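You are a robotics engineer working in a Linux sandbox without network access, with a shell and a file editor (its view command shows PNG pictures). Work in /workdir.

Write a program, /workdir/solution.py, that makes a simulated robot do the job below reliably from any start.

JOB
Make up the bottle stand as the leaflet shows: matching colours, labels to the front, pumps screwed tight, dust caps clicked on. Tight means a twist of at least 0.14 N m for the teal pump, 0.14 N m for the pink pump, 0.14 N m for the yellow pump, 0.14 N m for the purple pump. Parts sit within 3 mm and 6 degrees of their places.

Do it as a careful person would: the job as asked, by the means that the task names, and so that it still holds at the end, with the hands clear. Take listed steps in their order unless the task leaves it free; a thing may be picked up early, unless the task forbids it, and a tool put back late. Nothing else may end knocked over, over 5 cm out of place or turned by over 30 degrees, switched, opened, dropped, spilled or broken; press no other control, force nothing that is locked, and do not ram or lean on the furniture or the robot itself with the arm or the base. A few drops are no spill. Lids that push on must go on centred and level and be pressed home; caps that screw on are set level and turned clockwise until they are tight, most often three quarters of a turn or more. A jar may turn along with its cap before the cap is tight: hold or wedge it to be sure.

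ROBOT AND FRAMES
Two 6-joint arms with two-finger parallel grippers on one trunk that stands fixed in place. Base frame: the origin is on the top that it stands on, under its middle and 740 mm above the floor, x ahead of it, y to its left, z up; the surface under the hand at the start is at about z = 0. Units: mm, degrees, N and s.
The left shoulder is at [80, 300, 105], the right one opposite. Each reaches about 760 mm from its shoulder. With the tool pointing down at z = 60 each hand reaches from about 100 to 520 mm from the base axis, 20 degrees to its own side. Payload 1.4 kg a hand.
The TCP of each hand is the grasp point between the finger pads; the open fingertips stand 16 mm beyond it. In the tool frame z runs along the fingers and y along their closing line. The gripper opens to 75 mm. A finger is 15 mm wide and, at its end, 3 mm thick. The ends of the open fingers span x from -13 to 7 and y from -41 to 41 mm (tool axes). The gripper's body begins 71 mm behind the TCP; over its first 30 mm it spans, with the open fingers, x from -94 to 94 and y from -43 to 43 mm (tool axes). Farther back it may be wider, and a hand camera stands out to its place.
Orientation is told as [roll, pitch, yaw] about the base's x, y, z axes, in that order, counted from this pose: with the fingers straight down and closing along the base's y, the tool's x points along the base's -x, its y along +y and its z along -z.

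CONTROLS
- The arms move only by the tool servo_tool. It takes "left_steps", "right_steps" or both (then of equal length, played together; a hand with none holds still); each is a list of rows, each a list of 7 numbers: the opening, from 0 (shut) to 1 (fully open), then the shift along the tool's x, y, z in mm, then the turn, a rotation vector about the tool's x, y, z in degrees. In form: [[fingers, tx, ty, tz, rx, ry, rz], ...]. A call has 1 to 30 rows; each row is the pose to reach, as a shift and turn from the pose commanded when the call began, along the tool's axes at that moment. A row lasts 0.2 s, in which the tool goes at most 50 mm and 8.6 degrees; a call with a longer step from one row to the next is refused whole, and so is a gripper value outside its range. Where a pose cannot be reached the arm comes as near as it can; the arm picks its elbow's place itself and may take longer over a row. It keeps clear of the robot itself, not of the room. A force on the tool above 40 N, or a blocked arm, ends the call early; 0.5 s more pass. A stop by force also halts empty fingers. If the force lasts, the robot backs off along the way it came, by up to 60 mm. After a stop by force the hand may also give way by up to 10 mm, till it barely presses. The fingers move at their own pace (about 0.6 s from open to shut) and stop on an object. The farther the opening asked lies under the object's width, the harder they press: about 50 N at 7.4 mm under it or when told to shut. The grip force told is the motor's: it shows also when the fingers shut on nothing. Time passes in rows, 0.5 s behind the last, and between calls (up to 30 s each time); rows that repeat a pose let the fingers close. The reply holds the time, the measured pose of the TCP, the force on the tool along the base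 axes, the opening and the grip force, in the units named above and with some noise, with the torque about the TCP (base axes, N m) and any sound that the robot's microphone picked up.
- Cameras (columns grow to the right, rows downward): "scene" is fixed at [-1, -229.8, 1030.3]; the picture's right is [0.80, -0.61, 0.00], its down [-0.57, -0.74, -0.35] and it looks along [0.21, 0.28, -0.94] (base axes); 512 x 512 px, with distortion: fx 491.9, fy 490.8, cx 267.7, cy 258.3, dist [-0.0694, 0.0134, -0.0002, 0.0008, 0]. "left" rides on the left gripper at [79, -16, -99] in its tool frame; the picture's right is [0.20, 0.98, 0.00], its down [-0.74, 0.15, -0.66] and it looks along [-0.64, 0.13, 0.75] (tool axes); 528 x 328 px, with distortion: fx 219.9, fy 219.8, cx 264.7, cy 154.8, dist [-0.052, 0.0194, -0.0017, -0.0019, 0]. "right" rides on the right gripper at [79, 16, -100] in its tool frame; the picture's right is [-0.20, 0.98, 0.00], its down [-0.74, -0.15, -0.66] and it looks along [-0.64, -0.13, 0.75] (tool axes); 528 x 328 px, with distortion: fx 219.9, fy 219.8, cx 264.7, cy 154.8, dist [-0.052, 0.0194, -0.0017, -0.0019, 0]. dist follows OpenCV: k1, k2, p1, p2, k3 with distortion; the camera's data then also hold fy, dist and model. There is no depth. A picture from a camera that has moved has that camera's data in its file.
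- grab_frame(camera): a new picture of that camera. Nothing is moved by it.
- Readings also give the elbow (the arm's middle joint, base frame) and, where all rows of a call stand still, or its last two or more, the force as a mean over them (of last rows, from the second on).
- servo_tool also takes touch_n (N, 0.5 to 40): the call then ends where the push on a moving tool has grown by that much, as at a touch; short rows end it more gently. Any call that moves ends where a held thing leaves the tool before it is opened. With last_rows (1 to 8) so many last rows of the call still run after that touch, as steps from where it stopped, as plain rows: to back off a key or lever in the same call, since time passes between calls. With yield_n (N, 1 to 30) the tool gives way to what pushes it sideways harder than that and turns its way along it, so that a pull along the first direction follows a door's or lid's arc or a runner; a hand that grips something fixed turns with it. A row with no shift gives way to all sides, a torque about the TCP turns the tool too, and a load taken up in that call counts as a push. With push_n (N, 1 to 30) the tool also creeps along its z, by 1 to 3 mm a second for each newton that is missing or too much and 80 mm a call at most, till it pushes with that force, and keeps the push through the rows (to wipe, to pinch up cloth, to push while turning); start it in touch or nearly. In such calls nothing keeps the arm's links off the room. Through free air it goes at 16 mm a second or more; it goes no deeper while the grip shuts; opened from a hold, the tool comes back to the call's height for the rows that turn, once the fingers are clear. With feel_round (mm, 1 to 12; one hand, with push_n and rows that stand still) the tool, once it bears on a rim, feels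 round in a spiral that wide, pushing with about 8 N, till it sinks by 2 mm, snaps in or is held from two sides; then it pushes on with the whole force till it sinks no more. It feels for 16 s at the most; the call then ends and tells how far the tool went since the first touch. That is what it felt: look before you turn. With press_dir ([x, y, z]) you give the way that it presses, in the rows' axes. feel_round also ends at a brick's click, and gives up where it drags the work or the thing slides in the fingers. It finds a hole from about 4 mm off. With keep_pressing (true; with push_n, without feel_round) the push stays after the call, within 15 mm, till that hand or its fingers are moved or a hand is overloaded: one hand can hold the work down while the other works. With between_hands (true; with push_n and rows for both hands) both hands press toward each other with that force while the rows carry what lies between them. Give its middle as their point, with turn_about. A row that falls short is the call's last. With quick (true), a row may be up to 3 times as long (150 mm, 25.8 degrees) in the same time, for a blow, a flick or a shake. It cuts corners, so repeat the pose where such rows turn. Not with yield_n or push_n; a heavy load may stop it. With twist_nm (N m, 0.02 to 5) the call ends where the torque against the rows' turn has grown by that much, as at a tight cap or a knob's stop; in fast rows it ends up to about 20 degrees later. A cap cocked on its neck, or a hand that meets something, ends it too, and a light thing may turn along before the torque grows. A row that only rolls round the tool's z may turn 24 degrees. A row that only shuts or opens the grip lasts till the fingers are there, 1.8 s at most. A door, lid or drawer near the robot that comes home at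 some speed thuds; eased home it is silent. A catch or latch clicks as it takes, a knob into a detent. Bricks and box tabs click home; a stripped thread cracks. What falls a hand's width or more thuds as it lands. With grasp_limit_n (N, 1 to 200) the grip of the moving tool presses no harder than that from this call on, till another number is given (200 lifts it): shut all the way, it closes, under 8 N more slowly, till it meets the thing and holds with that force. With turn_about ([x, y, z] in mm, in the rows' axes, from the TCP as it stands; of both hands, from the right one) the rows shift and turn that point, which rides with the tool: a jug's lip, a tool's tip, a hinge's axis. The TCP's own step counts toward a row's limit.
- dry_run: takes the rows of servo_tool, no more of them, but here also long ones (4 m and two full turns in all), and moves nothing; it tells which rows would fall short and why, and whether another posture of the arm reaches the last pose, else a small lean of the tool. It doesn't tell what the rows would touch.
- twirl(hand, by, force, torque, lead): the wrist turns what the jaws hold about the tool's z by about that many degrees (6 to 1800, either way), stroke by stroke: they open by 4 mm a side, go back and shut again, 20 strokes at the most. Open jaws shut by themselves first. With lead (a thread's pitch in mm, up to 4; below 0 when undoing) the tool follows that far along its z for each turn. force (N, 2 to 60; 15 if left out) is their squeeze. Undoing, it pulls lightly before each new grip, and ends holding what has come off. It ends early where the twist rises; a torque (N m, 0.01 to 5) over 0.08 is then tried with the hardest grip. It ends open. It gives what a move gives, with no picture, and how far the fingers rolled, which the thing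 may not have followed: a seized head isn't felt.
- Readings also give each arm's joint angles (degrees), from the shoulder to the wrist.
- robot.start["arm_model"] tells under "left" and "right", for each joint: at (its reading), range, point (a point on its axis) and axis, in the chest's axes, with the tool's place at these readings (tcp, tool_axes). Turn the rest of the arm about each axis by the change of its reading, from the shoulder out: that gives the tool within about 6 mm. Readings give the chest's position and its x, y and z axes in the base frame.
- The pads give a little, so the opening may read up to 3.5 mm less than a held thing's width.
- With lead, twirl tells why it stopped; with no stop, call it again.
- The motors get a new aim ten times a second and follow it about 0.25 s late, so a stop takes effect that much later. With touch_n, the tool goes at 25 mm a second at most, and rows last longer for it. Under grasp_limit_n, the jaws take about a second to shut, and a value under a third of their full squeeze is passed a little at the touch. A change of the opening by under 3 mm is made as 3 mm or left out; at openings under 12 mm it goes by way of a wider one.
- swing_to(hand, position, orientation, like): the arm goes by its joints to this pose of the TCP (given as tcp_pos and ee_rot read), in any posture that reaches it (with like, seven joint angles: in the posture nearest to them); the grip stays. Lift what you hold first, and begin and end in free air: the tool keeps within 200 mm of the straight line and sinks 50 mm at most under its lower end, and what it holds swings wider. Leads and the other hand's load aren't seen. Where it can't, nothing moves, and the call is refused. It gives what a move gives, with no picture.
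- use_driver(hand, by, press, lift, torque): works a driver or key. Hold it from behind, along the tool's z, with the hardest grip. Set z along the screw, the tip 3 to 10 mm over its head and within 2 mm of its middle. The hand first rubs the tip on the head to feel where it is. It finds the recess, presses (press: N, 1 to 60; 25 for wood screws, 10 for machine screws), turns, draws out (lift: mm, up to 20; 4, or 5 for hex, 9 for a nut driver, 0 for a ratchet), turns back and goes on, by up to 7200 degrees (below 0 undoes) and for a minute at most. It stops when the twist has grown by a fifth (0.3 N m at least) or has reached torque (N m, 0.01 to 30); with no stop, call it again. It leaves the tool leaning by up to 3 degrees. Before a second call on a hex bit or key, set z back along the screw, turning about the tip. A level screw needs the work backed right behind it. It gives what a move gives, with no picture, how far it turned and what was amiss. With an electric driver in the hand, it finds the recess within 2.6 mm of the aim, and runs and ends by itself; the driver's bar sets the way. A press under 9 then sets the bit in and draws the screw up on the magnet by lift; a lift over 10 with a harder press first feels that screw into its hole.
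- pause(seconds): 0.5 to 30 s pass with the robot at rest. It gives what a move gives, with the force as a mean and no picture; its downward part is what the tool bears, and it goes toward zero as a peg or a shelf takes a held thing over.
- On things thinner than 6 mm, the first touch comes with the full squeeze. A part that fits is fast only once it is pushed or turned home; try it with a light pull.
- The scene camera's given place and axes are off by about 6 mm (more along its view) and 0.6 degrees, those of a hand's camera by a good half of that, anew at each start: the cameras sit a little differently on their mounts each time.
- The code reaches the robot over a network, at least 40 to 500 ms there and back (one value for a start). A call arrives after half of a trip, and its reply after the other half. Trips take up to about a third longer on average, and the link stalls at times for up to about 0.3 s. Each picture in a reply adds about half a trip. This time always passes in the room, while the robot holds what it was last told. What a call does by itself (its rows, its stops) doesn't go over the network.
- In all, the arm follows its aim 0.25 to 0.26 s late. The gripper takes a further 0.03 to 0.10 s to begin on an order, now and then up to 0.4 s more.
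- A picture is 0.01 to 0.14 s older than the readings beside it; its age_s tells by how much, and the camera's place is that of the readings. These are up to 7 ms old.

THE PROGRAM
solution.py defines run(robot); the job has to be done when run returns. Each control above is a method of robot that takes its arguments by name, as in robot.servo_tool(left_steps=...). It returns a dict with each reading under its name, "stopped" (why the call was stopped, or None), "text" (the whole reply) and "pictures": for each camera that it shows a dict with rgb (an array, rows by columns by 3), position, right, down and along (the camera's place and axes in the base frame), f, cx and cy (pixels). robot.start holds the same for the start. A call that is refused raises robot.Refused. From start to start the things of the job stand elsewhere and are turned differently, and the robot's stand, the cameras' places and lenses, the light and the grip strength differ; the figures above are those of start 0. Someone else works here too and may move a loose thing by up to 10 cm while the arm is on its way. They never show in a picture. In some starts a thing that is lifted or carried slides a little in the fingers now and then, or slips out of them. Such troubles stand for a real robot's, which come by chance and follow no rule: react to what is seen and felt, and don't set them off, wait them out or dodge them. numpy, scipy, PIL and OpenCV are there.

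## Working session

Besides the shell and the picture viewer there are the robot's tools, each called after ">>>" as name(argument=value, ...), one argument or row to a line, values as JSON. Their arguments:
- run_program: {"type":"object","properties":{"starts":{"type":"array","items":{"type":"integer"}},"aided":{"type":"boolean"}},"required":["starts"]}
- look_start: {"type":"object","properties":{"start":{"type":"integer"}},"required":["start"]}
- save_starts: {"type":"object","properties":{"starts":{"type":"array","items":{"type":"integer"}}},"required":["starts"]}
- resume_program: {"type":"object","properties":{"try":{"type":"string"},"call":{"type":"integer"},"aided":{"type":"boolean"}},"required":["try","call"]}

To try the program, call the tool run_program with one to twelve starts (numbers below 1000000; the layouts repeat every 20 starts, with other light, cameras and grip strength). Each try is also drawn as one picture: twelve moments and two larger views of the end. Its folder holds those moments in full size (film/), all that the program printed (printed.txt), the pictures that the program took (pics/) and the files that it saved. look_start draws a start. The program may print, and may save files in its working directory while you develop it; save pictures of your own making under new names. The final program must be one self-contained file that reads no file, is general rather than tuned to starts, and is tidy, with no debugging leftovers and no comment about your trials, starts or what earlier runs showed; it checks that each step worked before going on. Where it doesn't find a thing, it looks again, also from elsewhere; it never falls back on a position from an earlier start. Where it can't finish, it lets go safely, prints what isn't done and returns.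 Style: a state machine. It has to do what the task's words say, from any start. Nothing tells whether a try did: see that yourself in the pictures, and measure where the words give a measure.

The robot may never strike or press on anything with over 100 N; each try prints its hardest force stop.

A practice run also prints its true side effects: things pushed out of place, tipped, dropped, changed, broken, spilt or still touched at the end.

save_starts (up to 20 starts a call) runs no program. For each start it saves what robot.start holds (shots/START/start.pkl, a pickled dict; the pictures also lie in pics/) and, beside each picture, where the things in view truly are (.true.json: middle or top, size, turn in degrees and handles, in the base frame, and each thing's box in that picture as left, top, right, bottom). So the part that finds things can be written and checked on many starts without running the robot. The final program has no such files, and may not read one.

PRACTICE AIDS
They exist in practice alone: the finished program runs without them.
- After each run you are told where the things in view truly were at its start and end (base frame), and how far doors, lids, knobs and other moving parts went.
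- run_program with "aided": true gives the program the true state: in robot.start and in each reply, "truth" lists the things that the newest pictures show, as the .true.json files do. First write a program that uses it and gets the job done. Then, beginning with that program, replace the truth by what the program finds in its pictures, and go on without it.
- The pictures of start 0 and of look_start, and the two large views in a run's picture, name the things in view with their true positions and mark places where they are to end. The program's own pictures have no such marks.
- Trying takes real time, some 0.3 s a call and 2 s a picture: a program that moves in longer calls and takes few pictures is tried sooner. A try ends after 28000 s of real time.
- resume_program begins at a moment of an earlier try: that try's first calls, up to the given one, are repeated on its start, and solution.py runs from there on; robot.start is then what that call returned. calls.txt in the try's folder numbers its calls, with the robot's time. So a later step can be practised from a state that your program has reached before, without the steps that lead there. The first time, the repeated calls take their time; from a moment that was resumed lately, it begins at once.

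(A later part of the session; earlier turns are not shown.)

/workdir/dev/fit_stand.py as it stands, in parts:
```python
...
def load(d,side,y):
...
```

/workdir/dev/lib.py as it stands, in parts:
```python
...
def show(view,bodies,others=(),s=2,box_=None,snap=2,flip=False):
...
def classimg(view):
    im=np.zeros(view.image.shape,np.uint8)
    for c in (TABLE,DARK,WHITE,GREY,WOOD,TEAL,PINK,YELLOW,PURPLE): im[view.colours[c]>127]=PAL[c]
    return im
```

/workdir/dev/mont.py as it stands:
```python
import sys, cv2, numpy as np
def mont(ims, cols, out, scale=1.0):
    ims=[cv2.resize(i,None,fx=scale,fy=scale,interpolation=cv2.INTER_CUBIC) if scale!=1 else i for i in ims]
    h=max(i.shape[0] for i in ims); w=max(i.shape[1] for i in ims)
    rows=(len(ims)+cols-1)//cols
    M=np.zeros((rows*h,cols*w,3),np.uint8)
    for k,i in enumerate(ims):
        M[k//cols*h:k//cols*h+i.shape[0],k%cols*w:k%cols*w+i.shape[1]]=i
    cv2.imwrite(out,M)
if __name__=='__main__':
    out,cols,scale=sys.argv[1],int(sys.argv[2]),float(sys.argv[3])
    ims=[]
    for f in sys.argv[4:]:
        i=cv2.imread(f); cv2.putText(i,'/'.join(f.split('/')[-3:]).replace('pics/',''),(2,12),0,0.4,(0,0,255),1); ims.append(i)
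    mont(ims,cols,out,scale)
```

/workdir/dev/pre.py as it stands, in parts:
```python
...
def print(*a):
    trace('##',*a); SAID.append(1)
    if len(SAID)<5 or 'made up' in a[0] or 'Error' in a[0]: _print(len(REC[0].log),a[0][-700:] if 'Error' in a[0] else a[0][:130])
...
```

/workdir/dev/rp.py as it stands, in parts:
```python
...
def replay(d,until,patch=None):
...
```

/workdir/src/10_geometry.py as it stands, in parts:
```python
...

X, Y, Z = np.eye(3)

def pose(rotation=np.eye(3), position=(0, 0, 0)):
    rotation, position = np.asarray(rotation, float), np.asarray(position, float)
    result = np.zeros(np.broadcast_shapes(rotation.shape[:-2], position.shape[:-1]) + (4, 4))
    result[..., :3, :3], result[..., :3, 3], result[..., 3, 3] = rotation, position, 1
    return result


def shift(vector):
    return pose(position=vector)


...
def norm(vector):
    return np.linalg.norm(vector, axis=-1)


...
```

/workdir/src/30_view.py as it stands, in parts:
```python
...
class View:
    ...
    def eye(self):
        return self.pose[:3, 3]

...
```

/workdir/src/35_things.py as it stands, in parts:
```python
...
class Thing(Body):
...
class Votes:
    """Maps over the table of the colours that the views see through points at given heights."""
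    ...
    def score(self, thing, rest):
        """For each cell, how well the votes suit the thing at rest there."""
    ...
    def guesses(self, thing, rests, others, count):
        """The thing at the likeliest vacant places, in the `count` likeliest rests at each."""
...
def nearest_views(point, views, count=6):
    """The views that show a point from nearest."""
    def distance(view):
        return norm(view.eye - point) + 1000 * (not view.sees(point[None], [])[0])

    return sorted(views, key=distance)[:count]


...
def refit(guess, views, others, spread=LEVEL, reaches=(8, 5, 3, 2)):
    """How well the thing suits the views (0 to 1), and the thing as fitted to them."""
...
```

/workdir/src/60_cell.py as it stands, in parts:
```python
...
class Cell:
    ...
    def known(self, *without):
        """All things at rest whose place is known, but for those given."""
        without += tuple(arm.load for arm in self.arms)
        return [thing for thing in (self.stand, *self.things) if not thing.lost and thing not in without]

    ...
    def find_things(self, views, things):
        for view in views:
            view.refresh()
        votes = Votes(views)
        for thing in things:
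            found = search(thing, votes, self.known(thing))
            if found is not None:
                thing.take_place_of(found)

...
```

```bash
cd /workdir; cat src/70_job.py src/90_main.py
```

```text
# ---------------------------------------------------------------------------
# The job, as a state machine
# ---------------------------------------------------------------------------

class State(enum.Enum):
    """Each state is handled by the method of Job that its value names."""
    SURVEY = "survey"
    CHOOSE = "choose"
    LOCATE = "locate"
    REACH = "reach"
    PICK = "pick"
    CARRY = "carry"
    LOWER = "lower"
    RELEASE = "release"
    SCREW = "screw"
    PRESS = "press"
    CHECK = "check"
    REVIEW = "review"
    RECOVER = "recover"
    LET_GO = "let_go"
    FINISH = "finish"
    END = None


@dataclass
class Fitting:
    """Heights of a part over the origin of what bears it, and what follows once it is set on."""
    set_on: float
    home: float
    catches: dict               # heights over set_on at which it may catch, and its play at each
    then: State

    @property
    def depth(self):
        return self.set_on - self.home


FITTINGS = {BOTTLE: Fitting(11.0, 11.0, {23: 1.6}, State.CHECK),
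            PUMP: Fitting(78.0, 70.5, {70: 3.5, 8: 1.2}, State.SCREW),
            CAP: Fitting(20.3, 19.2, {27: 3.5, 5: 1.4}, State.PRESS)}
# Aims to try, in steps of the play; a part's place is least sure across the closing line (y)
AIMS = np.array([(x, 0, 0) for x in (0, -1, 1, -2, 2)] + [(x, y, 0) for x in (0, -1.5, 1.5) for y in (1, -1)]
                + [(x, 0, 0) for x in (-3, 3, -4, 4)])
FARTHEST_AIM = 7.5
HEIGHT_TOLERANCE = 3.7
AWKWARD = 3.0               # the cost of a plan
SCREW_SQUEEZE, SCREW_OPENING, SCREW_GRIP_HEIGHT = 30.0, 39.0, 14.0
THREAD_PITCH, MOST_TURNS, TIGHT_TWIST = 2.5, 5, 0.25
PRESS_OPENING, PRESS_FORCES = 12.0, (8, 14, 18, 22, 26, 30, 33)
MOST_RELAYS, SETBACKS_PER_STEP, SETBACKS_IN_ALL = 8, 8, 45


@dataclass(eq=False)
class Step:
    """One part that has to go on what bears it."""
    part: Thing
    bearer: Thing
    offset: float = 0.0         # along the bearer's y axis
    needs: "Step" = None
    turned: float = 0.0         # degrees by which the part has been screwed on
    fastened: bool = False      # the twist got firm, or the click was heard
    done: bool = False
    setbacks: int = 0
    put_off: bool = False       # its grasp was awkward, so its neighbours go first
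    relays: int = 0
    trouble: str = "what it goes on is not ready"

    @property
    def fitting(self):
        return FITTINGS[self.part.kind]

    @property
    def home(self):
        return self.bearer.pose @ shift([0, self.offset, self.fitting.home])

    @property
    def set_on(self):
        return raised(self.home, self.fitting.depth)

    @property
    def ready(self):
        return not self.done and self.setbacks < SETBACKS_PER_STEP and (self.needs is None or self.needs.done)

    @property
    def joined(self):
        """Whether the part is on what bears it and has been worked on there; it can't be lifted off."""
        return bool(self.fastened or self.turned) and norm((self.part.pose - self.home)[:3, 3] * [2, 2, 1]) < 24

    def seats(self, part, highest):
        """Whether the part, as given, sits the right way round on its place, at most so high over home."""
        off = to_vector(inverse(self.home) @ part.pose)
        return (norm(off[:2]) < 6 and -HEIGHT_TOLERANCE < off[2] < highest + HEIGHT_TOLERANCE
                and tilt_of(part.pose) < 12 and (part.kind.round or part.label_known and abs(off[5]) < 20))


class Job:
    def __init__(self, robot):
        self.robot, self.cell = robot, Cell(robot)
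        self.steps = [Step(bottle, self.cell.stand, (1.5 - bottle.colour) * POCKET_PITCH)
                      for bottle in self.cell.bottles]
        for parts in (self.cell.pumps, self.cell.caps):
            self.steps += [Step(part, below.part, needs=below) for part, below in zip(parts, self.steps[-4:])]
        self.step = self.plan = self.origin = self.stance = self.spot = None
        self.arm = self.cell.arms[0]
        self.setbacks = 0

    def run(self):
        state = State.SURVEY
        while state is not State.END:
            try:
                state = getattr(self, state.value)()
            except (Setback, self.robot.Refused) as trouble:
                print(f"{state.value}: {trouble}")
                self.setbacks += 1
                if self.step:
                    self.step.setbacks, self.step.trouble = self.step.setbacks + 1, str(trouble)
                state = State.RECOVER if self.setbacks < SETBACKS_IN_ALL + 5 else State.FINISH

    # Finding the work

    def survey(self):
        self.cell.survey()
        goals = [raised(step.home, FITTINGS[PUMP].home + FITTINGS[CAP].set_on) for step in self.steps[:4]]
        for step, cap in zip(self.steps[-4:], dealt_caps(self.cell, goals)):
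            step.part = cap
        return State.CHOOSE

    def choose(self):
        """Bottles, then pumps, then caps; of these, the one that has given the least trouble."""
        if self.setbacks >= SETBACKS_IN_ALL:
            return State.FINISH
        ready = [step for step in self.steps if step.ready]
        self.step = min((step for step in ready if step.part.kind is ready[0].part.kind),
                        key=lambda step: (step.setbacks // 2, step.put_off), default=None)
        return State.LOCATE if self.step else State.REVIEW

    def locate(self):
        """Find whatever is lost, and which way round the part is."""
        cell, step, part = self.cell, self.step, self.step.part
        for thing in cell.things:
            if thing.lost and (thing is part or not thing.searched_in_vain):
                cell.find_again(thing, *[step.set_on] * (thing is part))
                thing.searched_in_vain = thing.lost
        if part.lost:
            raise Setback(f"the {part.name} is nowhere to be seen")
        for _ in range(3):
            if part.doubtful_sides:
                self.confirm(cell.look_from(part, *part.doubtful_sides), LEVEL)
        if step.seats(part, step.fitting.depth):
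            return step.fitting.then
        if step.joined:
            raise Setback(f"the {part.name} sits askew")
        if step.relays > MOST_RELAYS:
            raise Setback(f"the {part.name} gets no nearer to its place")
        step.turned, step.fastened = 0.0, False
        return State.REACH

    def confirm(self, view, spread):
        """Place the part anew by one view, or count it as lost."""
        part = self.step.part
        score, found = refit(part, [view], self.cell.known(part), spread)
        trace("confirm", part.name, score, to_vector(inverse(part.pose) @ found.pose), found.clues)
        if score < FAIR:
            part.lost = True
            raise Setback(f"the {part.name} is not where it was")
        part.pose, part.clues = found.pose, found.clues
        if part.kind is CAP:
            read_mouth(part, [view], self.cell.known(part))

    # Moving a part

    def reach(self):
        """Bring the open hand over the part, and see that nothing has been moved meanwhile."""
        cell, part, fitting = self.cell, self.step.part, self.step.fitting
        plan = self.plan = Mover(cell, part).plan(self.step.set_on, max(fitting.catches))
        if plan.cost > AWKWARD and not self.step.put_off:
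            self.step.put_off = True
            return State.CHOOSE
        arm = self.arm = plan.arm
        planned = part.pose @ plan.grasp
        hover = shift(approach(part, part.pose, planned)) @ planned
        stations = [arm.calibration.joints(hover)]
        high = arm.calibration.joints(raised(hover, 85))
        arm.grip = part.kind.width + 2 * FINGER_GAP
        if hover[2, 3] < 100 and joint_margin(high) > 0 and cell.room(arm, arm.grip).free(high):
            stations.insert(0, high)
        sight = None
        for station in stations:
            cell.travel(arm, station)
            view = cell.look(arm)
            gone = cell.note_changes(view)
            if gone:
                raise Setback(f"the {gone[0].name} is not where it was")
            if len(Outline(view, part, cell.known(part)).points) > 30:
                sight = view
        if sight:
            self.confirm(sight, UNTILTED)
        moved = to_vector(inverse(planned) @ part.pose @ plan.grasp)
        if norm(moved[:3]) > 7 or norm(moved[3:]) > 8:
            raise Setback(f"the {part.name} does not stand as planned for")
        return State.PICK

    def pick(self):
        arm, part = self.arm, self.step.part
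        tool = part.pose @ self.plan.grasp
        arm.slide(tool, 6)
        if arm.settle(tool, PAD, 1.2, 3) > 4:
            raise Setback(f"the fingers do not get round the {part.name}")
        arm.set_grip(0, grasp_limit_n=part.kind.squeeze)
        if not arm.spans(part.kind):
            part.lost = True
            raise Setback(f"the fingers miss the {part.name}")
        arm.take_load(part, self.plan.grasp)
        self.origin = part.pose
        arm.slide(arm.eased(shift(withdrawal(part)) @ tool))
        self.feel_load()
        self.cell.look(arm)
        return State.CARRY

    def feel_load(self):
        if not self.arm.holding:
            raise Setback(f"the {self.arm.load.name} is not between the fingers")

    def catches(self):
        if self.plan.final:
            return self.step.fitting.catches
        return {TUBE_LENGTH: 3.0} if self.arm.load.kind is PUMP and tilt_of(self.plan.goal) < 55 else {}

    def leading_point(self, height):
        """The point of the held part, in the tool frame, that has to find its way at this height."""
        return apply(self.arm.hold, -TUBE_LENGTH * Z * (height > TUBE_LENGTH - 15))

    def hand_for(self, height, offset=0 * Z):
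        """The tool pose that puts the held part so high over its goal."""
        tool = shift(offset) @ raised(self.plan.goal, height) @ inverse(self.arm.hold)
        return self.arm.eased(tool, self.leading_point(height))

    def height(self):
        return (self.arm.tool @ self.arm.hold)[2, 3] - self.plan.goal[2, 3]

    def carry(self):
        """Take the part over its goal, turned to suit the way in which it sits in the fingers."""
        arm, kind = self.arm, self.arm.load.kind
        hover = max(self.catches(), default=0) + HOVER
        goals = self.plan.goal @ spins_of(kind)
        tools = goals @ inverse(arm.hold)
        costs = strain(self.cell.room(arm, kind.width + 2 * FINGER_GAP), tools,
                       [approach(arm.load, self.plan.goal, tools) / 2, hover * Z / 2])
        trace("carry", costs[0], costs.min())
        if costs[0] > costs.min() + 3:
            self.plan.goal = goals[costs.argmin()]
        if self.plan.final and not np.isfinite(costs.min()):
            raise Setback(f"the {arm.load.name} sits too far askew in the fingers")
        self.cell.travel(arm, arm.calibration.joints(self.hand_for(hover)))
        self.feel_load()
        return State.LOWER

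    def aim(self):
        """See the held part and what it goes on in one picture, and shift the goal to suit."""
        self.feel_load()
        view, step, bearer = self.cell.look(self.arm), self.step, self.step.bearer
        if self.plan.final and bearer is not self.cell.stand:
            fit = fit_body(bearer, [view], self.cell.known(bearer), (0.5, 0.5, 0.3, 0, 0, 0.5), (5, 3, 2))
            trace("aim", to_vector(inverse(bearer.pose) @ fit.pose), fit.matched, fit.expected)
            if fit.support > 0.4:
                moved = fit.pose[:3, 3] - bearer.pose[:3, 3]
                self.plan.goal[:3, 3] = step.set_on[:3, 3] + moved

    def lower(self):
        """Let the part down, past each height at which it may catch, till it is borne."""
        arm = self.arm
        arm.sounds = ""
        self.aim()
        for catch, play in self.catches().items():
            self.descend(catch + 8, 8)
            self.pass_catch(catch, play)
        for _ in range(4):
            self.descend(-4, 9 if self.plan.final else 16)
            trace("down", self.height(), arm.force)
            if self.height() > -2.7:
                break
            arm.hold = inverse(arm.tool) @ raised(arm.tool @ arm.hold, -self.height())
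        return State.RELEASE

    def descend(self, height, lag):
        """Go down by short stretches, as long as the part follows."""
        for level in np.linspace(self.height(), height, int(abs(self.height() - height) / 16) + 2)[1:]:
            self.arm.slide(self.hand_for(level), 4)
            if self.height() > level + lag:
                raise Setback(f"the {self.arm.load.name} does not go all the way down")

    def pass_catch(self, catch, play):
        arm, below, passed = self.arm, max(catch - 10, -4), max(catch - 4, 3)
        offsets = apply(turn(2, bearing(arm.tool[:3, 1]) - 90), play * AIMS)
        for offset in offsets[norm(offsets) <= FARTHEST_AIM]:
            self.aim()
            arm.settle(self.hand_for(catch + 4, offset), self.leading_point(catch), 0.6)
            arm.slide(self.hand_for(below, offset), 3)
            trace("catch", catch, *apply(turn(2, 90 - bearing(arm.tool[:3, 1])), [offset, (arm.tool @ arm.hold - self.plan.goal)[:3, 3]]).ravel(), arm.force)
            if self.height() > passed:
                arm.wobble(self.hand_for(below, offset))
                trace("wobbled", self.height(), arm.force)
            if self.height() <= passed:
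                return
            arm.slide(self.hand_for(catch + 6, offset), 4)
        raise Setback(f"the {arm.load.name} catches on the {self.step.bearer.name}")

    def release(self):
        arm, part = self.arm, self.arm.load
        self.feel_load()
        tool = self.hand_for(0)
        arm.slide(tool)
        arm.set_grip(part.kind.width + 2 * FINGER_GAP)
        part.pose, arm.load = self.plan.goal, None
        arm.slide(arm.eased(shift(approach(part, part.pose, tool)) @ tool))
        if self.plan.final:
            self.step.fastened = part.kind is CAP and arm.heard_click()
            return self.step.fitting.then
        self.step.relays, part.lost = self.step.relays + 1, part.kind.round
        return State.CHOOSE

    # Fastening

    def take_stance(self, height, point, opening, leans, longest):
        """Bring a hand over the part that was set on; tells how high over home the part sits."""
        cell, step = self.cell, self.step
        self.stance = plan_stance(cell, step.part, apply(step.home, height * Z), point, opening, leans, longest)
        arm = self.arm = self.stance.arm
        joints, arm.grip = arm.calibration.joints(self.stand_off()), FULL_OPENING
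        cell.travel(arm, joints)
        seat = self.inspect(step.fitting.depth)
        self.spot, arm.grip = apply(step.home, [*seat[:2], height]), opening
        cell.travel(arm, joints)
        arm.set_grip(opening, grasp_limit_n=200)
        trace("stance", arm.side, self.stance.lean, len(self.stance.yaws))
        return seat[2]

    def stand_off(self):
        step = self.step
        return self.stance.hover(apply(step.home, (step.fitting.depth + step.part.kind.height + 22) * Z))

    def screw(self):
        """Turn the pump clockwise, stroke by stroke, till two strokes running meet a firm twist."""
        step = self.step
        proud = self.take_stance(SCREW_GRIP_HEIGHT, PAD, SCREW_OPENING, (0, 8, 15, 22), 196)
        arm, yaws = self.arm, self.stance.yaws
        to_start = yaws[len(yaws) // 2::-1]
        arm.slide(self.screwing_hand(to_start[0]), 6)
        arm.settle(self.screwing_hand(to_start[0]), PAD, 1.0, 3)
        if step.fastened and proud > HEIGHT_TOLERANCE:
            self.unscrew(to_start)
        arm.follow(self.screwing_hand(to_start))
        firm_strokes = 0
        while firm_strokes < 2:
            if step.turned > 360 * MOST_TURNS:
                step.turned -= 360
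                raise Setback(f"the {step.part.name} turns without getting tight")
            firm_strokes = firm_strokes + 1 if self.stroke(yaws) else 0
        trace("turned", step.turned, arm.trim)
        step.fastened, step.part.pose = True, step.home
        arm.follow(self.screwing_hand(to_start[::-1]))
        arm.slide(self.stand_off())
        return State.CHECK

    def unscrew(self, yaws):
        """Turn back a pump that got firm before it was home, so that its thread can start anew."""
        while self.step.turned > -90:
            self.stroke(yaws)
        self.step.turned, self.step.fastened = 0.0, False

    def thread_left(self):
        depth = self.step.fitting.depth
        return np.clip(depth - self.step.turned * THREAD_PITCH / 360, 0, depth)

    def screwing_hand(self, yaws, push=0.0):
        return self.stance.hand(self.spot + (self.thread_left() - push) * Z, yaws)

    def stroke(self, yaws):
        """Grip, turn through the headings, let go and turn back; tells whether the twist got firm."""
        arm, rows, firm = self.arm, 0, False
        arm.set_grip(0, grasp_limit_n=SCREW_SQUEEZE)
        if not arm.spans(PUMP):
            raise Setback(f"the fingers miss the collar of the {self.step.part.name}")
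        trace("stroke", self.step.turned, arm.opening, arm.torque[2], arm.force)
        while rows < len(yaws) - 1 and not firm:
            headings = yaws[rows + 1:rows + (10 if rows and self.thread_left() > 0.5 else 4)]
            self.step.turned += yaws[rows] - headings[-1]
            arm.follow(self.screwing_hand(headings, 2.5 * (yaws[1] < yaws[0])))
            rows, firm = rows + len(headings), arm.torque[2] >= TIGHT_TWIST
            trace("twist", arm.torque[2], arm.opening, arm.force)
        arm.set_grip(SCREW_OPENING)
        arm.follow(self.screwing_hand(yaws[rows::-1]))
        return firm

    def press(self):
        """Press the cap with the fingertips, harder and harder, till it is heard to click."""
        step = self.step
        self.take_stance(CAP_HEIGHT + step.fitting.depth, NAIL, PRESS_OPENING, (10, 16, 22, 28), 0)
        arm, touch = self.arm, self.stance.hand(self.spot)
        arm.slide(raised(touch, 6))
        arm.settle(raised(touch, 6), NAIL)
        joints, arm.sounds = arm.calibration.joints(touch) + arm.trim, ""
        for force in PRESS_FORCES:
            if not step.fastened:
                arm.drive(np.linspace(arm.command, joints + arm.give(joints, -force * Z, NAIL), 4)[1:])
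                trace("press", force, arm.force, apply(arm.tool, NAIL) - self.spot, arm.sounds)
                step.fastened = arm.heard_click()
        arm.drive(np.linspace(arm.command, joints, 4)[1:])
        arm.slide(self.stand_off())
        arm.set_grip(FULL_OPENING)
        if not step.fastened:
            raise Setback(f"the cap does not click onto the {step.bearer.name}")
        return State.CHECK

    # Checking

    def inspect(self, highest, sides=(None, 165, 205)):
        """See that the part sits at most so high over home, and tell its shift from there.
        A doubt is settled by more looks from other sides."""
        cell, step, part = self.cell, self.step, self.step.part
        for side in sides:
            view = cell.look_from(part, side) if side else cell.look(self.arm)
            guess = Thing(part.solids, levelled(step.home, part.pose[2, 3]), part.kind, part.colour)
            score, found = refit(guess, [view], cell.known(part), (0.5, 0.5, 6, 0.3, 0.3, 1))
            trace("seat", part.name, score, to_vector(inverse(step.home) @ found.pose), found.clues)
            if score > FAIR and step.seats(found, highest):
                return apply(inverse(step.home), found.pose[:3, 3])
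        part.lost = True
        raise Setback(f"the {part.name} does not sit as it should")

    def check(self):
        self.inspect(0.0)
        self.step.part.pose, self.step.done = self.step.home, True
        return State.CHOOSE

    def review(self):
        """Look again at the topmost part in each pocket; a step that no longer holds is taken up again."""
        covered = [step.needs for step in self.steps if step.done or step.joined]
        for step in self.steps:
            if step.done and step not in covered:
                self.step, step.done = step, False
                self.inspect(0.0, (180, 150, 210))
                step.done = True
        return State.FINISH

    # Setbacks and the end

    def recover(self):
        """Get the hand clear; a part that it still holds is tried again, or else put back."""
        arm, step = self.arm, self.step
        if not self.cell.surveyed:
            return State.SURVEY if self.setbacks < 3 else State.FINISH
        if arm.load:
            arm.set_grip(0)
            if not arm.holding:
                arm.lose_load()
        if not arm.load:
            arm.set_grip(min(max(arm.opening + 12, arm.grip), FULL_OPENING))
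        self.rise(arm)
        if not arm.load:
            return State.CHOOSE
        if step.setbacks > SETBACKS_PER_STEP or self.setbacks >= SETBACKS_IN_ALL:
            return State.LET_GO
        if step.setbacks % 2 == 0:
            self.plan.goal, self.plan.final = self.origin, False
        self.cell.look(arm)
        return State.CARRY

    def rise(self, arm):
        """Lift the hand straight up till it is clear, as far as the arm allows."""
        tools = np.array([arm.eased(tool) for tool in raised(arm.tool, np.arange(0, 101, 10))])
        joints = arm.calibration.joints(tools)
        gaps = self.cell.room(arm, arm.opening, load=arm.load, hold=arm.hold).clearance(joints)
        merit = np.minimum(gaps, 12) + np.minimum(tools[:, 2, 3], 150) / 100 - 100 * (joint_margin(joints) < 0)
        arm.slide(tools[merit.argmax()])

    def let_go(self):
        """Lay a part that will go neither on nor back on the nearest free patch of the table."""
        arm = self.arm
        room = self.cell.room(arm, FULL_OPENING, load=arm.load, hold=arm.hold)
        spheres = placed(arm.tool, room.spheres)
        ways = np.mgrid[-160:161:40, -200:201:40, 0:1].reshape(3, -1).T
        joints = arm.calibration.joints(shift(ways + (3 - (spheres[:, 2] - spheres[:, 3]).min()) * Z) @ arm.tool)
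        joints = joints[(joint_margin(joints) > 0) & (room.clearance(joints) > 2) & (room.elbow_room(joints) > 0)]
        if len(joints) and self.step.setbacks <= SETBACKS_PER_STEP + 2 and self.setbacks <= SETBACKS_IN_ALL + 2:
            self.cell.travel(arm, joints[room.length(joints, arm.q).argmin()])
        arm.set_grip(FULL_OPENING)
        arm.lose_load()
        self.rise(arm)
        return State.CHOOSE

    def finish(self):
        for arm in (self.arm, self.cell.other(self.arm)):
            try:
                self.cell.park(arm)
            except (Setback, self.robot.Refused) as trouble:
                print(f"finish: {trouble}")
        for step in self.steps:
            if not step.done:
                print(f"Not done: {step.part.name} on the {step.bearer.name} ({step.trouble}).")
        if all(step.done for step in self.steps):
            print("The bottle stand is made up.")
        return State.END


def run(robot):
    Job(robot).run()
```

```bash
cd /workdir; cat dev/pre.py dev/drop.py dev/rp.py dev/ed.py dev/msg.sh dev/tl.py dev/pic.py dev/last.py dev/rc.py dev/t28.py
```

```text
import pickle, time, traceback, os
np.set_printoptions(precision=2,suppress=True,linewidth=200)
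TRACE=[]; REC=[None]
def trace(*a):
    TRACE.append('%d '%len(REC[0].log)+' '.join('%.2f'%x if isinstance(x,float) else ' '.join(str(x).split()) for x in a))
_print=print
SAID=[]
def print(*a):
    trace('##',*a); SAID.append(1)
    if len(SAID)<5 or 'made up' in a[0] or 'Error' in a[0]: _print(len(REC[0].log),a[0][-700:] if 'Error' in a[0] else a[0][:130])
class Recorder:
    def __init__(s,robot): s.r=robot; s.start=robot.start; s.Refused=robot.Refused; s.log=[]; REC[0]=s
    def __getattr__(s,n):
        def f(**k):
            r=getattr(s.r,n)(**k); s.log.append((n,k,r))
            odd=[l for l in r['text'].split('\n') if n=='servo_tool' and not l.startswith(('left','right','chest','time','stops so'))]
            if odd: trace('!!',odd)
            return r
        return f
    def save(s): pickle.dump((s.start,s.log),open('log.pkl','wb')); open('trace.txt','w').write('\n'.join(TRACE)+'\n')
def main(robot): Job(robot).run()
def run(robot):
    rec=Recorder(robot)
    try: main(rec)
    except Exception: print(traceback.format_exc()[-700:])
    rec.save()
# dev only: lets parts fall, to practise the recovery
def main(robot):
    job=Job(robot); rng=np.random.default_rng(int(np.asarray(robot.start['pictures']['left']['rgb']).sum())); raw=robot.r
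    k2=sorted(rng.choice(4,2,replace=False)); survey=job.survey; todo=[]
    def short():
        r=survey(); job.steps=job.steps[:4]+[job.steps[4+k] for k in k2]+[job.steps[8+k] for k in k2]
        todo.extend(s.part for s in (job.steps[rng.integers(4)],job.steps[4+rng.integers(2)],*job.steps[6:])); return r
    job.survey=short
    def servo(**k):
        arm=job.arm; key=arm.side+'_steps'; part=arm.load; st=[f.name for f in traceback.extract_stack()]
        if part in todo and key in k and 'carry' in st:
            todo.remove(part); n=rng.integers(max(1,len(k[key])-4)); rows=[list(r) for r in k[key][:n+3]]; rows+=[list(rows[-1]) for _ in range(2)]
            for r in rows[n:]: r[0]=(part.kind.width+14)/75
            C=arm.as_read(arm.command)@from_vector(rows[-1][1:]); r=Recorder.__getattr__(robot,'servo_tool')(**{key:rows})
            T=pose(Rotation.from_euler('xyz',r[arm.side+'_ee_rot'],degrees=True).as_matrix(),r[arm.side+'_tcp_pos'])@DOWN
            if not r['stopped']: raw.servo_tool(**{key:[[rows[-1][0],*to_vector(inverse(C)@T).tolist()]]})
            r['stopped']='DROP '+part.name; return r
        return Recorder.__getattr__(robot,'servo_tool')(**k)
    robot.servo_tool=servo; job.run()
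# replay a run with the program that made it; hook(job,state,n) is called before each state
import sys,glob,pickle,re
sys.path.insert(0,'/workdir/dev')
from mock import Replay,show,mont,classimg,np,cv2
def replay(d,until,patch=None):
    src=open(glob.glob(f'/workdir/runs/{d}/solution.py')[0]).read(); src=src[:src.index('import pickle, time')] if 'import pickle, time' in src else src
    import types; M=types.ModuleType('sol'); sys.modules['sol']=M; M.trace=lambda *a:None; M.print=lambda *a:None
    exec(patch(src) if patch else src,M.__dict__); r=Replay(d); r.log=r.log[:until]; j=M.Job(r); shots={}
    look=M.Cell.look
    def spy(c,arm,*a,**k):
        v=look(c,arm,*a,**k); shots[r.i]=(v,[t.at(t.pose.copy()) for t in c.known()]); return v
    M.Cell.look=spy
    try: j.run()
    except EOFError as e: print(e)
    return M,j,shots
def draw(shot,s=2,box_=None,snap=2):
    v,things=shot; parts=v.robot_parts; v.robot_parts=parts[:1]; im=show(v,things+parts[1:],s=s,box_=box_,flip=True,snap=snap); v.robot_parts=parts; return im
def edit(p,*pairs):
    p='/workdir/src/'+p; s=open(p).read()
    for a,b in pairs:
        assert s.count(a)==1,(p,a[:60],s.count(a)); s=s.replace(a,b)
    open(p,'w').write(s)
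def span(p,a,b,new):
    """replace from a up to (not including) b"""
    p='/workdir/src/'+p; s=open(p).read(); assert s.count(a)==1,(a,s.count(a)); i=s.index(a); j=s.index(b,i+1) if b else len(s)
    open(p,'w').write(s[:i]+new+s[j:])
#!/bin/bash
# msg.sh PREFIX: compact messages of the runs
for d in /workdir/runs/$1*; do echo -n "$(basename $d): "; grep '##' $d/trace.txt | sed -E 's/ ## / /; s/ the / /g; s/dust //g; s/; commanded pose.*//' | awk '{k=$0; sub(/^[0-9]+ /,"",k); if(k==l){n++}else{if(n)printf " x%d",n+1; printf " | %s",substr($0,1,110); n=0}; l=k} END{print ""}' | cut -c1-${2:-700}; done
import pickle,sys,glob
# tl.py run from to words...: true states in the log
start,log=pickle.load(open(glob.glob(f'/workdir/runs/{sys.argv[1]}/log.pkl')[0],'rb')); last=None
for i,(n,k,r) in enumerate(log,1):
    if int(sys.argv[2])<=i<=int(sys.argv[3]) and n=='grab_frame':
        s=[(t['name'].split()[-1],*t['centre'],t['yaw'],t['tilt']) for t in r.get('truth',[]) if all(w in t['name'] for w in sys.argv[4:])]
        if s!=last: print(i,k['camera'][0],str(s).replace('.0','').replace("'",'').replace(',',''))
        last=s
# pic.py RUN n...: pictures by file number
import sys,glob,cv2,numpy as np
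d=glob.glob(f'/workdir/runs/{sys.argv[1]}')[0]; rows=[cv2.imread(glob.glob(f'{d}/pics/{int(n):03d}_*.png')[0])[::-1,::-1] for n in sys.argv[2:]]
while len(rows)%3: rows.append(0*rows[0])
cv2.imwrite('/workdir/tmp/a.png',np.vstack([np.hstack(rows[i:i+3]) for i in range(0,len(rows),3)]))
# montage of the last hand pictures of runs
import sys,glob,cv2,numpy as np
rows=[]
for r in sys.argv[2:]:
    d=glob.glob(f'/workdir/runs/*{r}')[0]; fs=sorted(glob.glob(d+'/pics/*.png'),key=lambda f:int(f.split('/')[-1].split('_')[0]))[-int(sys.argv[1]):]
    rows+=[cv2.imread(f)[::-1,::-1] for f in fs]
while len(rows)%2: rows.append(0*rows[0])
cv2.imwrite('/workdir/tmp/a.png',np.vstack([np.hstack(rows[i:i+2]) for i in range(0,len(rows),2)]))
# cache of the looks of a run: python rc.py RUN...; load with shots(RUN)
import sys,pickle,os
from mock import *
def make(d):
    from rp import replay
    M,j,shots=replay(d,10**6); log=j.robot.log; out={}
    for i,(v,things) in shots.items():
        ld=v.robot_parts[1] if len(v.robot_parts)>1 else None
        out[i]=dict(pic=log[i-1][2]['pictures'][v.arm.side],side=v.arm.side,pose=v.pose,tool=v.tool,q=v.q,truth=log[i-1][2].get('truth'),opening=[r[v.arm.side+'_opening'] for n,k,r in log[:i] if n=='servo_tool'][-1],
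            things=[(t.kind.name,t.colour,t.pose,t.clues) for t in things],load=None if ld is None else (len(ld.solids),ld.solids[0].colour,ld.pose))
    pickle.dump(out,open(f'/workdir/tmp/shots_{d}.pkl','wb'))
def mk(name,colour,P,clues=None):
    kind,sol={'stand':(STAND,lambda c:stand_solids()),'leaflet':(LEAFLET,lambda c:leaflet_solids()),'pump holder':(HOLDER,lambda c:holder_solids()),'bottle':(BOTTLE,bottle_solids),'pump':(PUMP,pump_solids),'dust cap':(CAP,cap_solids)}[name]
    t=Thing(sol(colour),P,kind,colour); t.lost=False
    if clues is not None: t.clues=clues.copy()
    return t
_C={}
def shots(d):
    if d not in _C:
        f=f'/workdir/tmp/shots_{d}.pkl'
        if not os.path.exists(f): make(d)
        _C.clear(); _C[d]=pickle.load(open(f,'rb'))
    return _C[d]
def shot(d,i):
    s=shots(d)[i]; v=View(s['pic']); v.pose=s['pose']; v.tool=s['tool']; v.robot_parts=[Body(hand_solids(round(s['opening'])),s['tool'])]; v.truth=s['truth']; v.q=s['q']; v.side=s['side']
    v.load=None
    if s['load']:
        n,c,P=s['load']; v.load=Body({1:cap_solids(c),4:bottle_solids(c),5:pump_solids(c)+[tube_solid()]}[n],P)
    return v,[mk(*t) for t in s['things']]
def draw(d,i,s=1,box_=None,snap=2):
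    v,things=shot(d,i); return show(v,things+[v.load]*bool(v.load),s=s,box_=box_,flip=True,snap=snap)
def sheet(items,cols=3,**k):
    ims=[draw(*it,**k) for it in items]; ims+=[0*ims[0]]*(-len(ims)%cols)
    cv2.imwrite('/workdir/tmp/a.png',np.vstack([np.hstack(ims[i:i+cols]) for i in range(0,len(ims),cols)]))
if __name__=='__main__':
    for d in sys.argv[1:]: make(d)
from rc import *
d=sys.argv[1]; sheet([(d,int(i)) for i in sys.argv[2:]],snap=0)
```

```bash
cd /workdir; dev/msg.sh 025_start73 1500; grep -n -i 'cap' runs/025_start73/trace.txt | head -40; cat dev/mock.py | head -80; cat dev/t13.py
```

```text
025_start73:  | 191 carry: right arm was stopped (DROP teal bottle) | 325 carry: right arm was stopped (DROP teal pump) | 589 locate: cap is nowhere to be seen x2 | 671 carry: right arm was stopped (DROP cap) | 783 lower: cap catches on pink pump | 865 locate: cap is nowhere to be seen x2 | 1020 lower: cap catches on pink pump x2 | 1182 locate: cap is nowhere to be seen x2 | 1338 lower: cap catches on pink pump x2 | 1494 locate: cap is nowhere to be seen x2 | 1571 reach: cap does not stand as planned for | 1688 lower: cap catches on pink pump | 1695 lower: cap does not go all way down | 1709 Not done: cap on teal pump (the cap is nowhere to be seen). | 1709 Not done: cap on pink pump (the cap does not go all way down).
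202:589 ## locate: the dust cap is nowhere to be seen
203:656 ## locate: the dust cap is nowhere to be seen
204:663 plan dust cap right 7.50 0.71 0
206:665 confirm dust cap 0.85 [ 0.2 -0.68 -0.22 -0. -0. 2.69] [0. 0. 0. 0.]
211:671 ## carry: the right arm was stopped (DROP dust cap)
215:680 examine dust cap [ 279.26 -686.82 13.56] 90.00 -130.53 [0. 0. 0. 0.]
221:686 examine dust cap [ 279.97 -686.92 13.1 ] 90.62 -130.07 [ 0. -2. 0. 0.]
222:690 plan dust cap right 67.50 8.13 0
223:694 plan dust cap right 67.50 8.13 0
225:697 confirm dust cap 0.92 [ 2.53 1.61 0.43 -1.03 -0.02 0.01] [ 0. -2. 0. 0.]
287:783 ## lower: the dust cap catches on the pink pump
299:800 examine dust cap [ 277. -688.96 13.97] 89.98 -131.23 [ 0. -2. 0. 0.]
300:865 ## locate: the dust cap is nowhere to be seen
301:932 ## locate: the dust cap is nowhere to be seen
302:939 plan dust cap right 67.50 7.29 0
304:941 confirm dust cap 0.91 [ 1.92 1.22 -0.49 -0.46 -0.04 -0. ] [ 0. -2. 0. 0.]
366:1020 ## lower: the dust cap catches on the pink pump
428:1100 ## lower: the dust cap catches on the pink pump
440:1117 examine dust cap [ 280.97 -690.26 14. ] 89.92 -130.47 [ 0. -2. 0. 0.]
441:1182 ## locate: the dust cap is nowhere to be seen
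442:1249 ## locate: the dust cap is nowhere to be seen
443:1256 plan dust cap right 75.00 8.57 0
445:1258 confirm dust cap 0.89 [ 1.61 0.75 -0.73 -1.08 -0.18 -0. ] [ 0. -2. 0. 0.]
507:1338 ## lower: the dust cap catches on the pink pump
569:1413 ## lower: the dust cap catches on the pink pump
581:1430 examine dust cap [ 291.17 -697.34 16.22] 67.20 -153.48 [ 0. -1.44 0. 0. ]
582:1494 ## locate: the dust cap is nowhere to be seen
583:1561 ## locate: the dust cap is nowhere to be seen
584:1568 plan dust cap right 30.00 3.26 0
586:1571 confirm dust cap 0.72 [-2.2 4.74 -2.03 18.08 7.5 8.23] [ 0. -1.44 0. 0. ]
588:1571 ## reach: the dust cap does not stand as planned for
589:1577 plan dust cap right 45.00 4.03 0
591:1579 confirm dust cap 0.83 [-0.18 -2.89 2.03 -6.02 -2.5 -2.74] [ 0. -2.11 0. 0. ]
653:1688 ## lower: the dust cap catches on the pink pump
659:1695 ## lower: the dust cap does not go all the way down
668:1709 ## Not done: dust cap on the teal pump (the dust cap is nowhere to be seen).
669:1709 ## Not done: dust cap on the pink pump (the dust cap does not go all the way down).
from lib import *
TR=pickle.load(open('/workdir/tmp/truth.pkl','rb'))
CID={v:k for k,v in SET_COLOURS.items()}
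def true_things(T):
    out=[]
    for t in T:
        n=t['name']; P=standing(t['centre'][:2]+[0],t['yaw']+90); c=CID.get(n.split()[0])
        if 'leaflet' in n: out.append(Thing(leaflet_solids(),P@shift(-96*X),LEAFLET,WHITE))
        elif 'stand' in n: out.append(Thing(stand_solids(),P@shift(7.7*X),Kind('stand',[],[]),WHITE))
        elif 'holder' in n: out.append(Thing(holder_solids(),P@turn(2,-90),HOLDER,WOOD))
        elif 'bottle' in n: out.append(Thing(bottle_solids(c),P,BOTTLE,c))
        elif 'pump' in n: out.append(Thing(pump_solids(c),P@shift(76*Z),PUMP,c))
        elif 'cap' in n: out.append(Thing(cap_solids(GREY),P,CAP,GREY))
    return out
RGB=np.array([(40,130,125),(220,120,140),(215,175,50),(95,65,150),(215,212,205),(135,148,158),(45,45,45),(150,110,70),(92,112,140)],float)
class Mock:
    class Refused(Exception): pass
    def __init__(s,n):
        s.start=pickle.load(open(f'/workdir/shots/{n}/start.pkl','rb')); s.things=true_things(TR[n]); rng=np.random.default_rng(n); s.calls=0; s.pics=0; s.t=0
        s.cmd={};s.cal={};s.given={};s.open={}
        for side in ('left','right'):
            a=Arm(s,side); s.cmd[side]=a.as_read(a.q); s.given[side]=a.calibration.mount; s.open[side]=75.
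            c=a.calibration; c.values[:6]+=rng.normal(0,[.5,.5,.5,2.5,1.5,2.5]); c.values[13:16]+=rng.normal(0,[8,3,2]); c.mount=c.mount@from_vector(rng.normal(0,[3,3,3,.2,.2,.2])); s.cal[side]=c
    def tool(s,side): c=s.cal[side]; return c.tool(arm_joints(inverse(c.foot)@s.cmd[side]))
    def reply(s,stopped=None):
        r=dict(stopped=stopped,text='',time_s=s.t); s.calls+=1
        for side,T in s.cmd.items():
            r.update({side+'_tcp_pos':T[:3,3],side+'_ee_rot':Rotation.from_matrix((T@DOWN)[:3,:3]).as_euler('xyz',degrees=True),side+'_opening':s.open[side],side+'_ft_force':[0,0,0],side+'_torque':[0,0,0]})
        return r
    def servo_tool(s,**k):
        for side in s.cmd:
            rows=k.get(side+'_steps')
            if rows:
                assert len(rows)<=30; R=np.array(rows); d=np.diff(np.vstack([0*R[0],R]),axis=0); assert norm(d[:,1:4]).max()<50
                Ts=from_vector(np.vstack([0*R[0],R])[:,1:]); assert norm(to_vector(inverse(Ts[:-1])@Ts[1:])[:,3:]).max()<8.6
                s.cmd[side]=s.cmd[side]@from_vector(rows[-1][1:]); s.open[side]=75*rows[-1][0]; s.t+=.7+.2*len(rows)
        return s.reply()
    def grab_frame(s,camera):
        p=dict(s.start['pictures'][camera]); v=View(p); s.pics+=1
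        if camera!='scene':
            G=s.cmd[camera]@s.given[camera]; p.update(right=G[:3,0],down=G[:3,1],along=G[:3,2],position=G[:3,3]); v.pose=s.tool(camera)@s.cal[camera].mount
        px=np.moveaxis(np.mgrid[:v.size[1],:v.size[0]],0,-1)[...,::-1].reshape(-1,2).astype(float)
        d,c,o=v.cast(px,s.things+[Body(hand_solids(round(s.open[a])),s.tool(a)) for a in s.cmd])
        p['rgb']=RGB[c].reshape(v.image.shape).astype(np.uint8); return dict(pictures={camera:p})
class Replay:
    class Refused(Exception): pass
    def __init__(s,d): s.start,s.log=pickle.load(open(glob.glob(f'/workdir/runs/{d}/log.pkl')[0],'rb')); s.i=0
    def __getattr__(s,n):
        def f(**k):
            if s.i>=len(s.log): raise EOFError('end of log')
            m,kk,r=s.log[s.i]; s.i+=1
            if m!=n: raise EOFError(f'call {s.i}: {n} instead of {m}')
            return r
        return f
def compare(c,true):
    S=[t for t in true if t.kind.name=='stand'][0]; W=S.pose@inverse(c.stand.pose); out=[]
    for t in c.things:
        U=[u for u in true if u.name==t.name]
        if t.pose is None: out.append(t.name+' MISSING'+str(len(U))); continue
        if not U: out.append(t.name+' EXTRA'); continue
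        P=W@t.pose; u=min(U,key=lambda u:norm(u.pose[:3,3]-P[:3,3])); e=norm(u.pose[:3,3]-P[:3,3]); a=0 if t.kind.round else wrap(bearing(P[:3,0])-bearing(u.pose[:3,0]),180 if t.kind is HOLDER else 360)
        out.append('%.0f'%e+('' if t.kind.round else '/%.0f'%a))
    return 'anchor %.0f/%.1f '%(norm(S.pose[:3,3]-c.stand.pose[:3,3]),bearing(W[:3,0]))+' '.join(out)
if __name__=='__main__':
    for n in sys.argv[1:]:
        r=Mock(int(n)); c=Cell(r); t=time.time(); c.survey(); print(n,compare(c,r.things),[len(a.calibration.sightings) for a in c.arms],r.calls,r.pics,round(time.time()-t))
def surveyed(n):
    d=pickle.load(open(f'/workdir/tmp/sv{n}.pkl','rb'))
    class R: start=d['start']
    r=R(); c=Cell(r); c.stand.pose=d['stand']; c.stand.lost=False; views=[]
    for a,k in zip(c.arms,d['cal']): a.calibration.__dict__.update(k)
    for p,side,q,slack in d['views']:
        a=c.arms[side=='right']; a.q,a.slack=q,slack; r.grab_frame=lambda camera:dict(pictures={camera:p}); views.append(HandView(a))
    true=true_things(d['truth']); S=[t for t in true if t.kind.name=='stand'][0]; W=c.stand.pose@inverse(S.pose)
    for t in true: t.pose=W@t.pose
    for a in c.arms: a.q=a.command=a.home
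    c.surveyed=True
    return c,views,true
from mock import *
for n in map(int,sys.argv[1:]):
    c,views,true=surveyed(n); t=time.time(); c.find_things(views,c.things)
    print(n,compare(c,true)[12:],'|',' '.join('%.0f'%(100*getattr(x,'score',0)) for x in c.things),'|',np.array([b.clues[0]-b.clues[1:].max() for b in c.bottles]).round(1),round(time.time()-t),flush=True)
```

```bash
cd /workdir; cat > dev/t44.py <<'E'
from rp import *
import pickle
M,j,shots=replay('025_start73',130)
c=j.cell
for t in c.things: print(t.name,t.lost,None if t.pose is None else t.pose[:3,3].round())
start,log=pickle.load(open('/workdir/runs/025_start73/log.pkl','rb'))
for t in start['truth']: print(t['name'],t['centre'])
E
cd dev; time python t44.py; python tl.py 025_start73 0 660 cap | cut -c1-200 | head -20; cat lib.py
```

```text
end of log
leaflet False [ 538. -304.    0.]
teal bottle False [462. -74.   0.]
pink bottle False [ 134. -155.    0.]
yellow bottle False [175. -68.   0.]
purple bottle False [ 444. -194.    0.]
teal pump False [ 294. -547.   76.]
pink pump False [ 186. -523.   77.]
yellow pump False [ 348. -561.   75.]
purple pump False [ 240. -536.   76.]
pump holder False [ 267. -542.    0.]
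dust cap False [ 421. -723.    0.]
dust cap False [ 249. -648.    0.]
dust cap False [ 267. -701.    0.]
dust cap True None
teal refill bottle [449.0, -67.0, 43.0]
pink refill bottle [122.0, -149.0, 43.0]
yellow refill bottle [163.0, -62.0, 43.0]
purple refill bottle [433.0, -186.0, 43.0]
teal pump [283.0, -540.0, 69.0]
dust cap [240.0, -640.0, 17.0]
pink pump [176.0, -516.0, 69.0]
dust cap [259.0, -693.0, 17.0]
yellow pump [337.0, -552.0, 69.0]
dust cap [420.0, -608.0, 17.0]
purple pump [229.0, -528.0, 69.0]
dust cap [412.0, -715.0, 17.0]
bottle stand [312.0, -300.0, 17.0]
bottle stand leaflet [620.0, -284.0, 133.0]
pump holder [256.0, -534.0, 38.0]
5 l [(cap 240 -640 17 -85 0) (cap 259 -693 17 -103 0) (cap 420 -608 17 -178 0) (cap 412 -715 17 -67 0)]
import glob,pickle,sys,time,json
for _f in sorted(glob.glob('/workdir/src/[0-8]*.py')): exec(compile(open(_f).read(),_f,'exec'))
def trace(*a): pass
sys.path.insert(0,'/workdir/dev')
from mont import mont
np.set_printoptions(precision=2,suppress=True,linewidth=200)
def show(view,bodies,others=(),s=2,box_=None,snap=2,flip=False):
    im=cv2.resize((view.image[...,::-1]*255).clip(0,255).astype(np.uint8),None,fx=s,fy=s,interpolation=cv2.INTER_CUBIC); allp=[]
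    for b in bodies:
        o=Outline(view,b,[x for x in list(bodies)+list(others) if x is not b]); P=o.pixels.copy(); allp.append(P)
        if snap:
            o.snap(snap)
            for u in o.pixels[o.found]: cv2.circle(im,tuple(((u+.5)*s-.5).round().astype(int).tolist()),1,(0,255,0),-1)
        for u in P: cv2.circle(im,tuple(((u+.5)*s-.5).round().astype(int).tolist()),1,(0,0,255),-1)
    if box_ is not None:
        if np.ndim(box_)==0:
            P=np.vstack(allp); c=(P.mean(0) if len(P) else view.size/2); c=np.clip(c,box_,view.size-box_); box_=[c[0]-box_,c[1]-box_,c[0]+box_,c[1]+box_]
        x0,y0,x1,y1=(int(v*s) for v in box_); im=im[y0:y1,x0:x1]
    return im[::-1,::-1].copy() if flip else im
PAL={TEAL:(128,128,0),PINK:(160,120,255),YELLOW:(0,220,255),PURPLE:(200,50,130),WHITE:(255,255,255),GREY:(0,200,0),DARK:(50,50,50),WOOD:(30,80,150),TABLE:(200,120,60)}
def classimg(view):
    im=np.zeros(view.image.shape,np.uint8)
    for c in (TABLE,DARK,WHITE,GREY,WOOD,TEAL,PINK,YELLOW,PURPLE): im[view.colours[c]>127]=PAL[c]
    return im
real	0m26.009s
user	0m26.700s
sys	0m0.553s
```

```bash
cd /workdir; cat > dev/t44.py <<'E'
from rp import *
import pickle,types
import rp
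V=[]
def patch(s):
    return s.replace("        votes = Votes(views)\n","        votes = Votes(views); VV.append(views)\n").replace("X, Y, Z = np.eye(3)","X, Y, Z = np.eye(3); VV=[]")
M,j,shots=replay('025_start73',130,patch)
c=j.cell; views=M.VV[0]; cap=c.caps[3]; P=np.array([429,-616,0.])
g=M.Thing(cap.solids,M.shift(P),cap.kind,cap.colour); others=c.known(cap)
near=M.nearest_views(g.middle,views)
print(M.refit(g,near,others,M.LEVEL,M.FAR_REACHES)[0])
votes=M.Votes(views)
for gg in votes.guesses(cap,cap.kind.rests,others,3): print(gg.pose[:3,3], M.refit(gg,M.nearest_views(gg.middle,views),others,M.LEVEL,M.FAR_REACHES)[0])
sc=votes.score(cap,np.eye(4)); i=np.unravel_index(M.norm(votes.grid-P).argmin(),sc.shape); print(sc[i[0]-3:i[0]+4,i[1]-3:i[1]+4].round(2), sc.max())
ims=[show(v,[g],others,s=1,flip=True,snap=0) for v in near]
cv2.imwrite('/workdir/tmp/a.png',np.vstack([np.hstack(ims[:3]),np.hstack([classimg(v)[::-1,::-1] for v in near[:3]]),np.hstack(ims[3:])]))
E
cd dev; time python t44.py
```

```text
end of log
0.6786752744080118
[ 96. 212.   0.] 0.27423966317721726
[100. 380.   0.] 0.20892152513911533
[ 260. -684.    0.] 0.8018696386885725
[220. 560.   0.] 0.2184951490135754
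[[0.13 0.17 0.21 0.24 0.27 0.29 0.31]
 [0.25 0.29 0.33 0.35 0.38 0.39 0.4 ]
 [0.34 0.38 0.4  0.42 0.43 0.44 0.45]
 [0.39 0.42 0.43 0.44 0.45 0.46 0.45]
 [0.39 0.42 0.43 0.44 0.44 0.44 0.42]
 [0.37 0.4  0.41 0.41 0.4  0.37 0.33]
 [0.31 0.34 0.35 0.33 0.3  0.26 0.19]] 0.5985628
real	0m28.511s
user	0m29.157s
sys	0m0.627s
```

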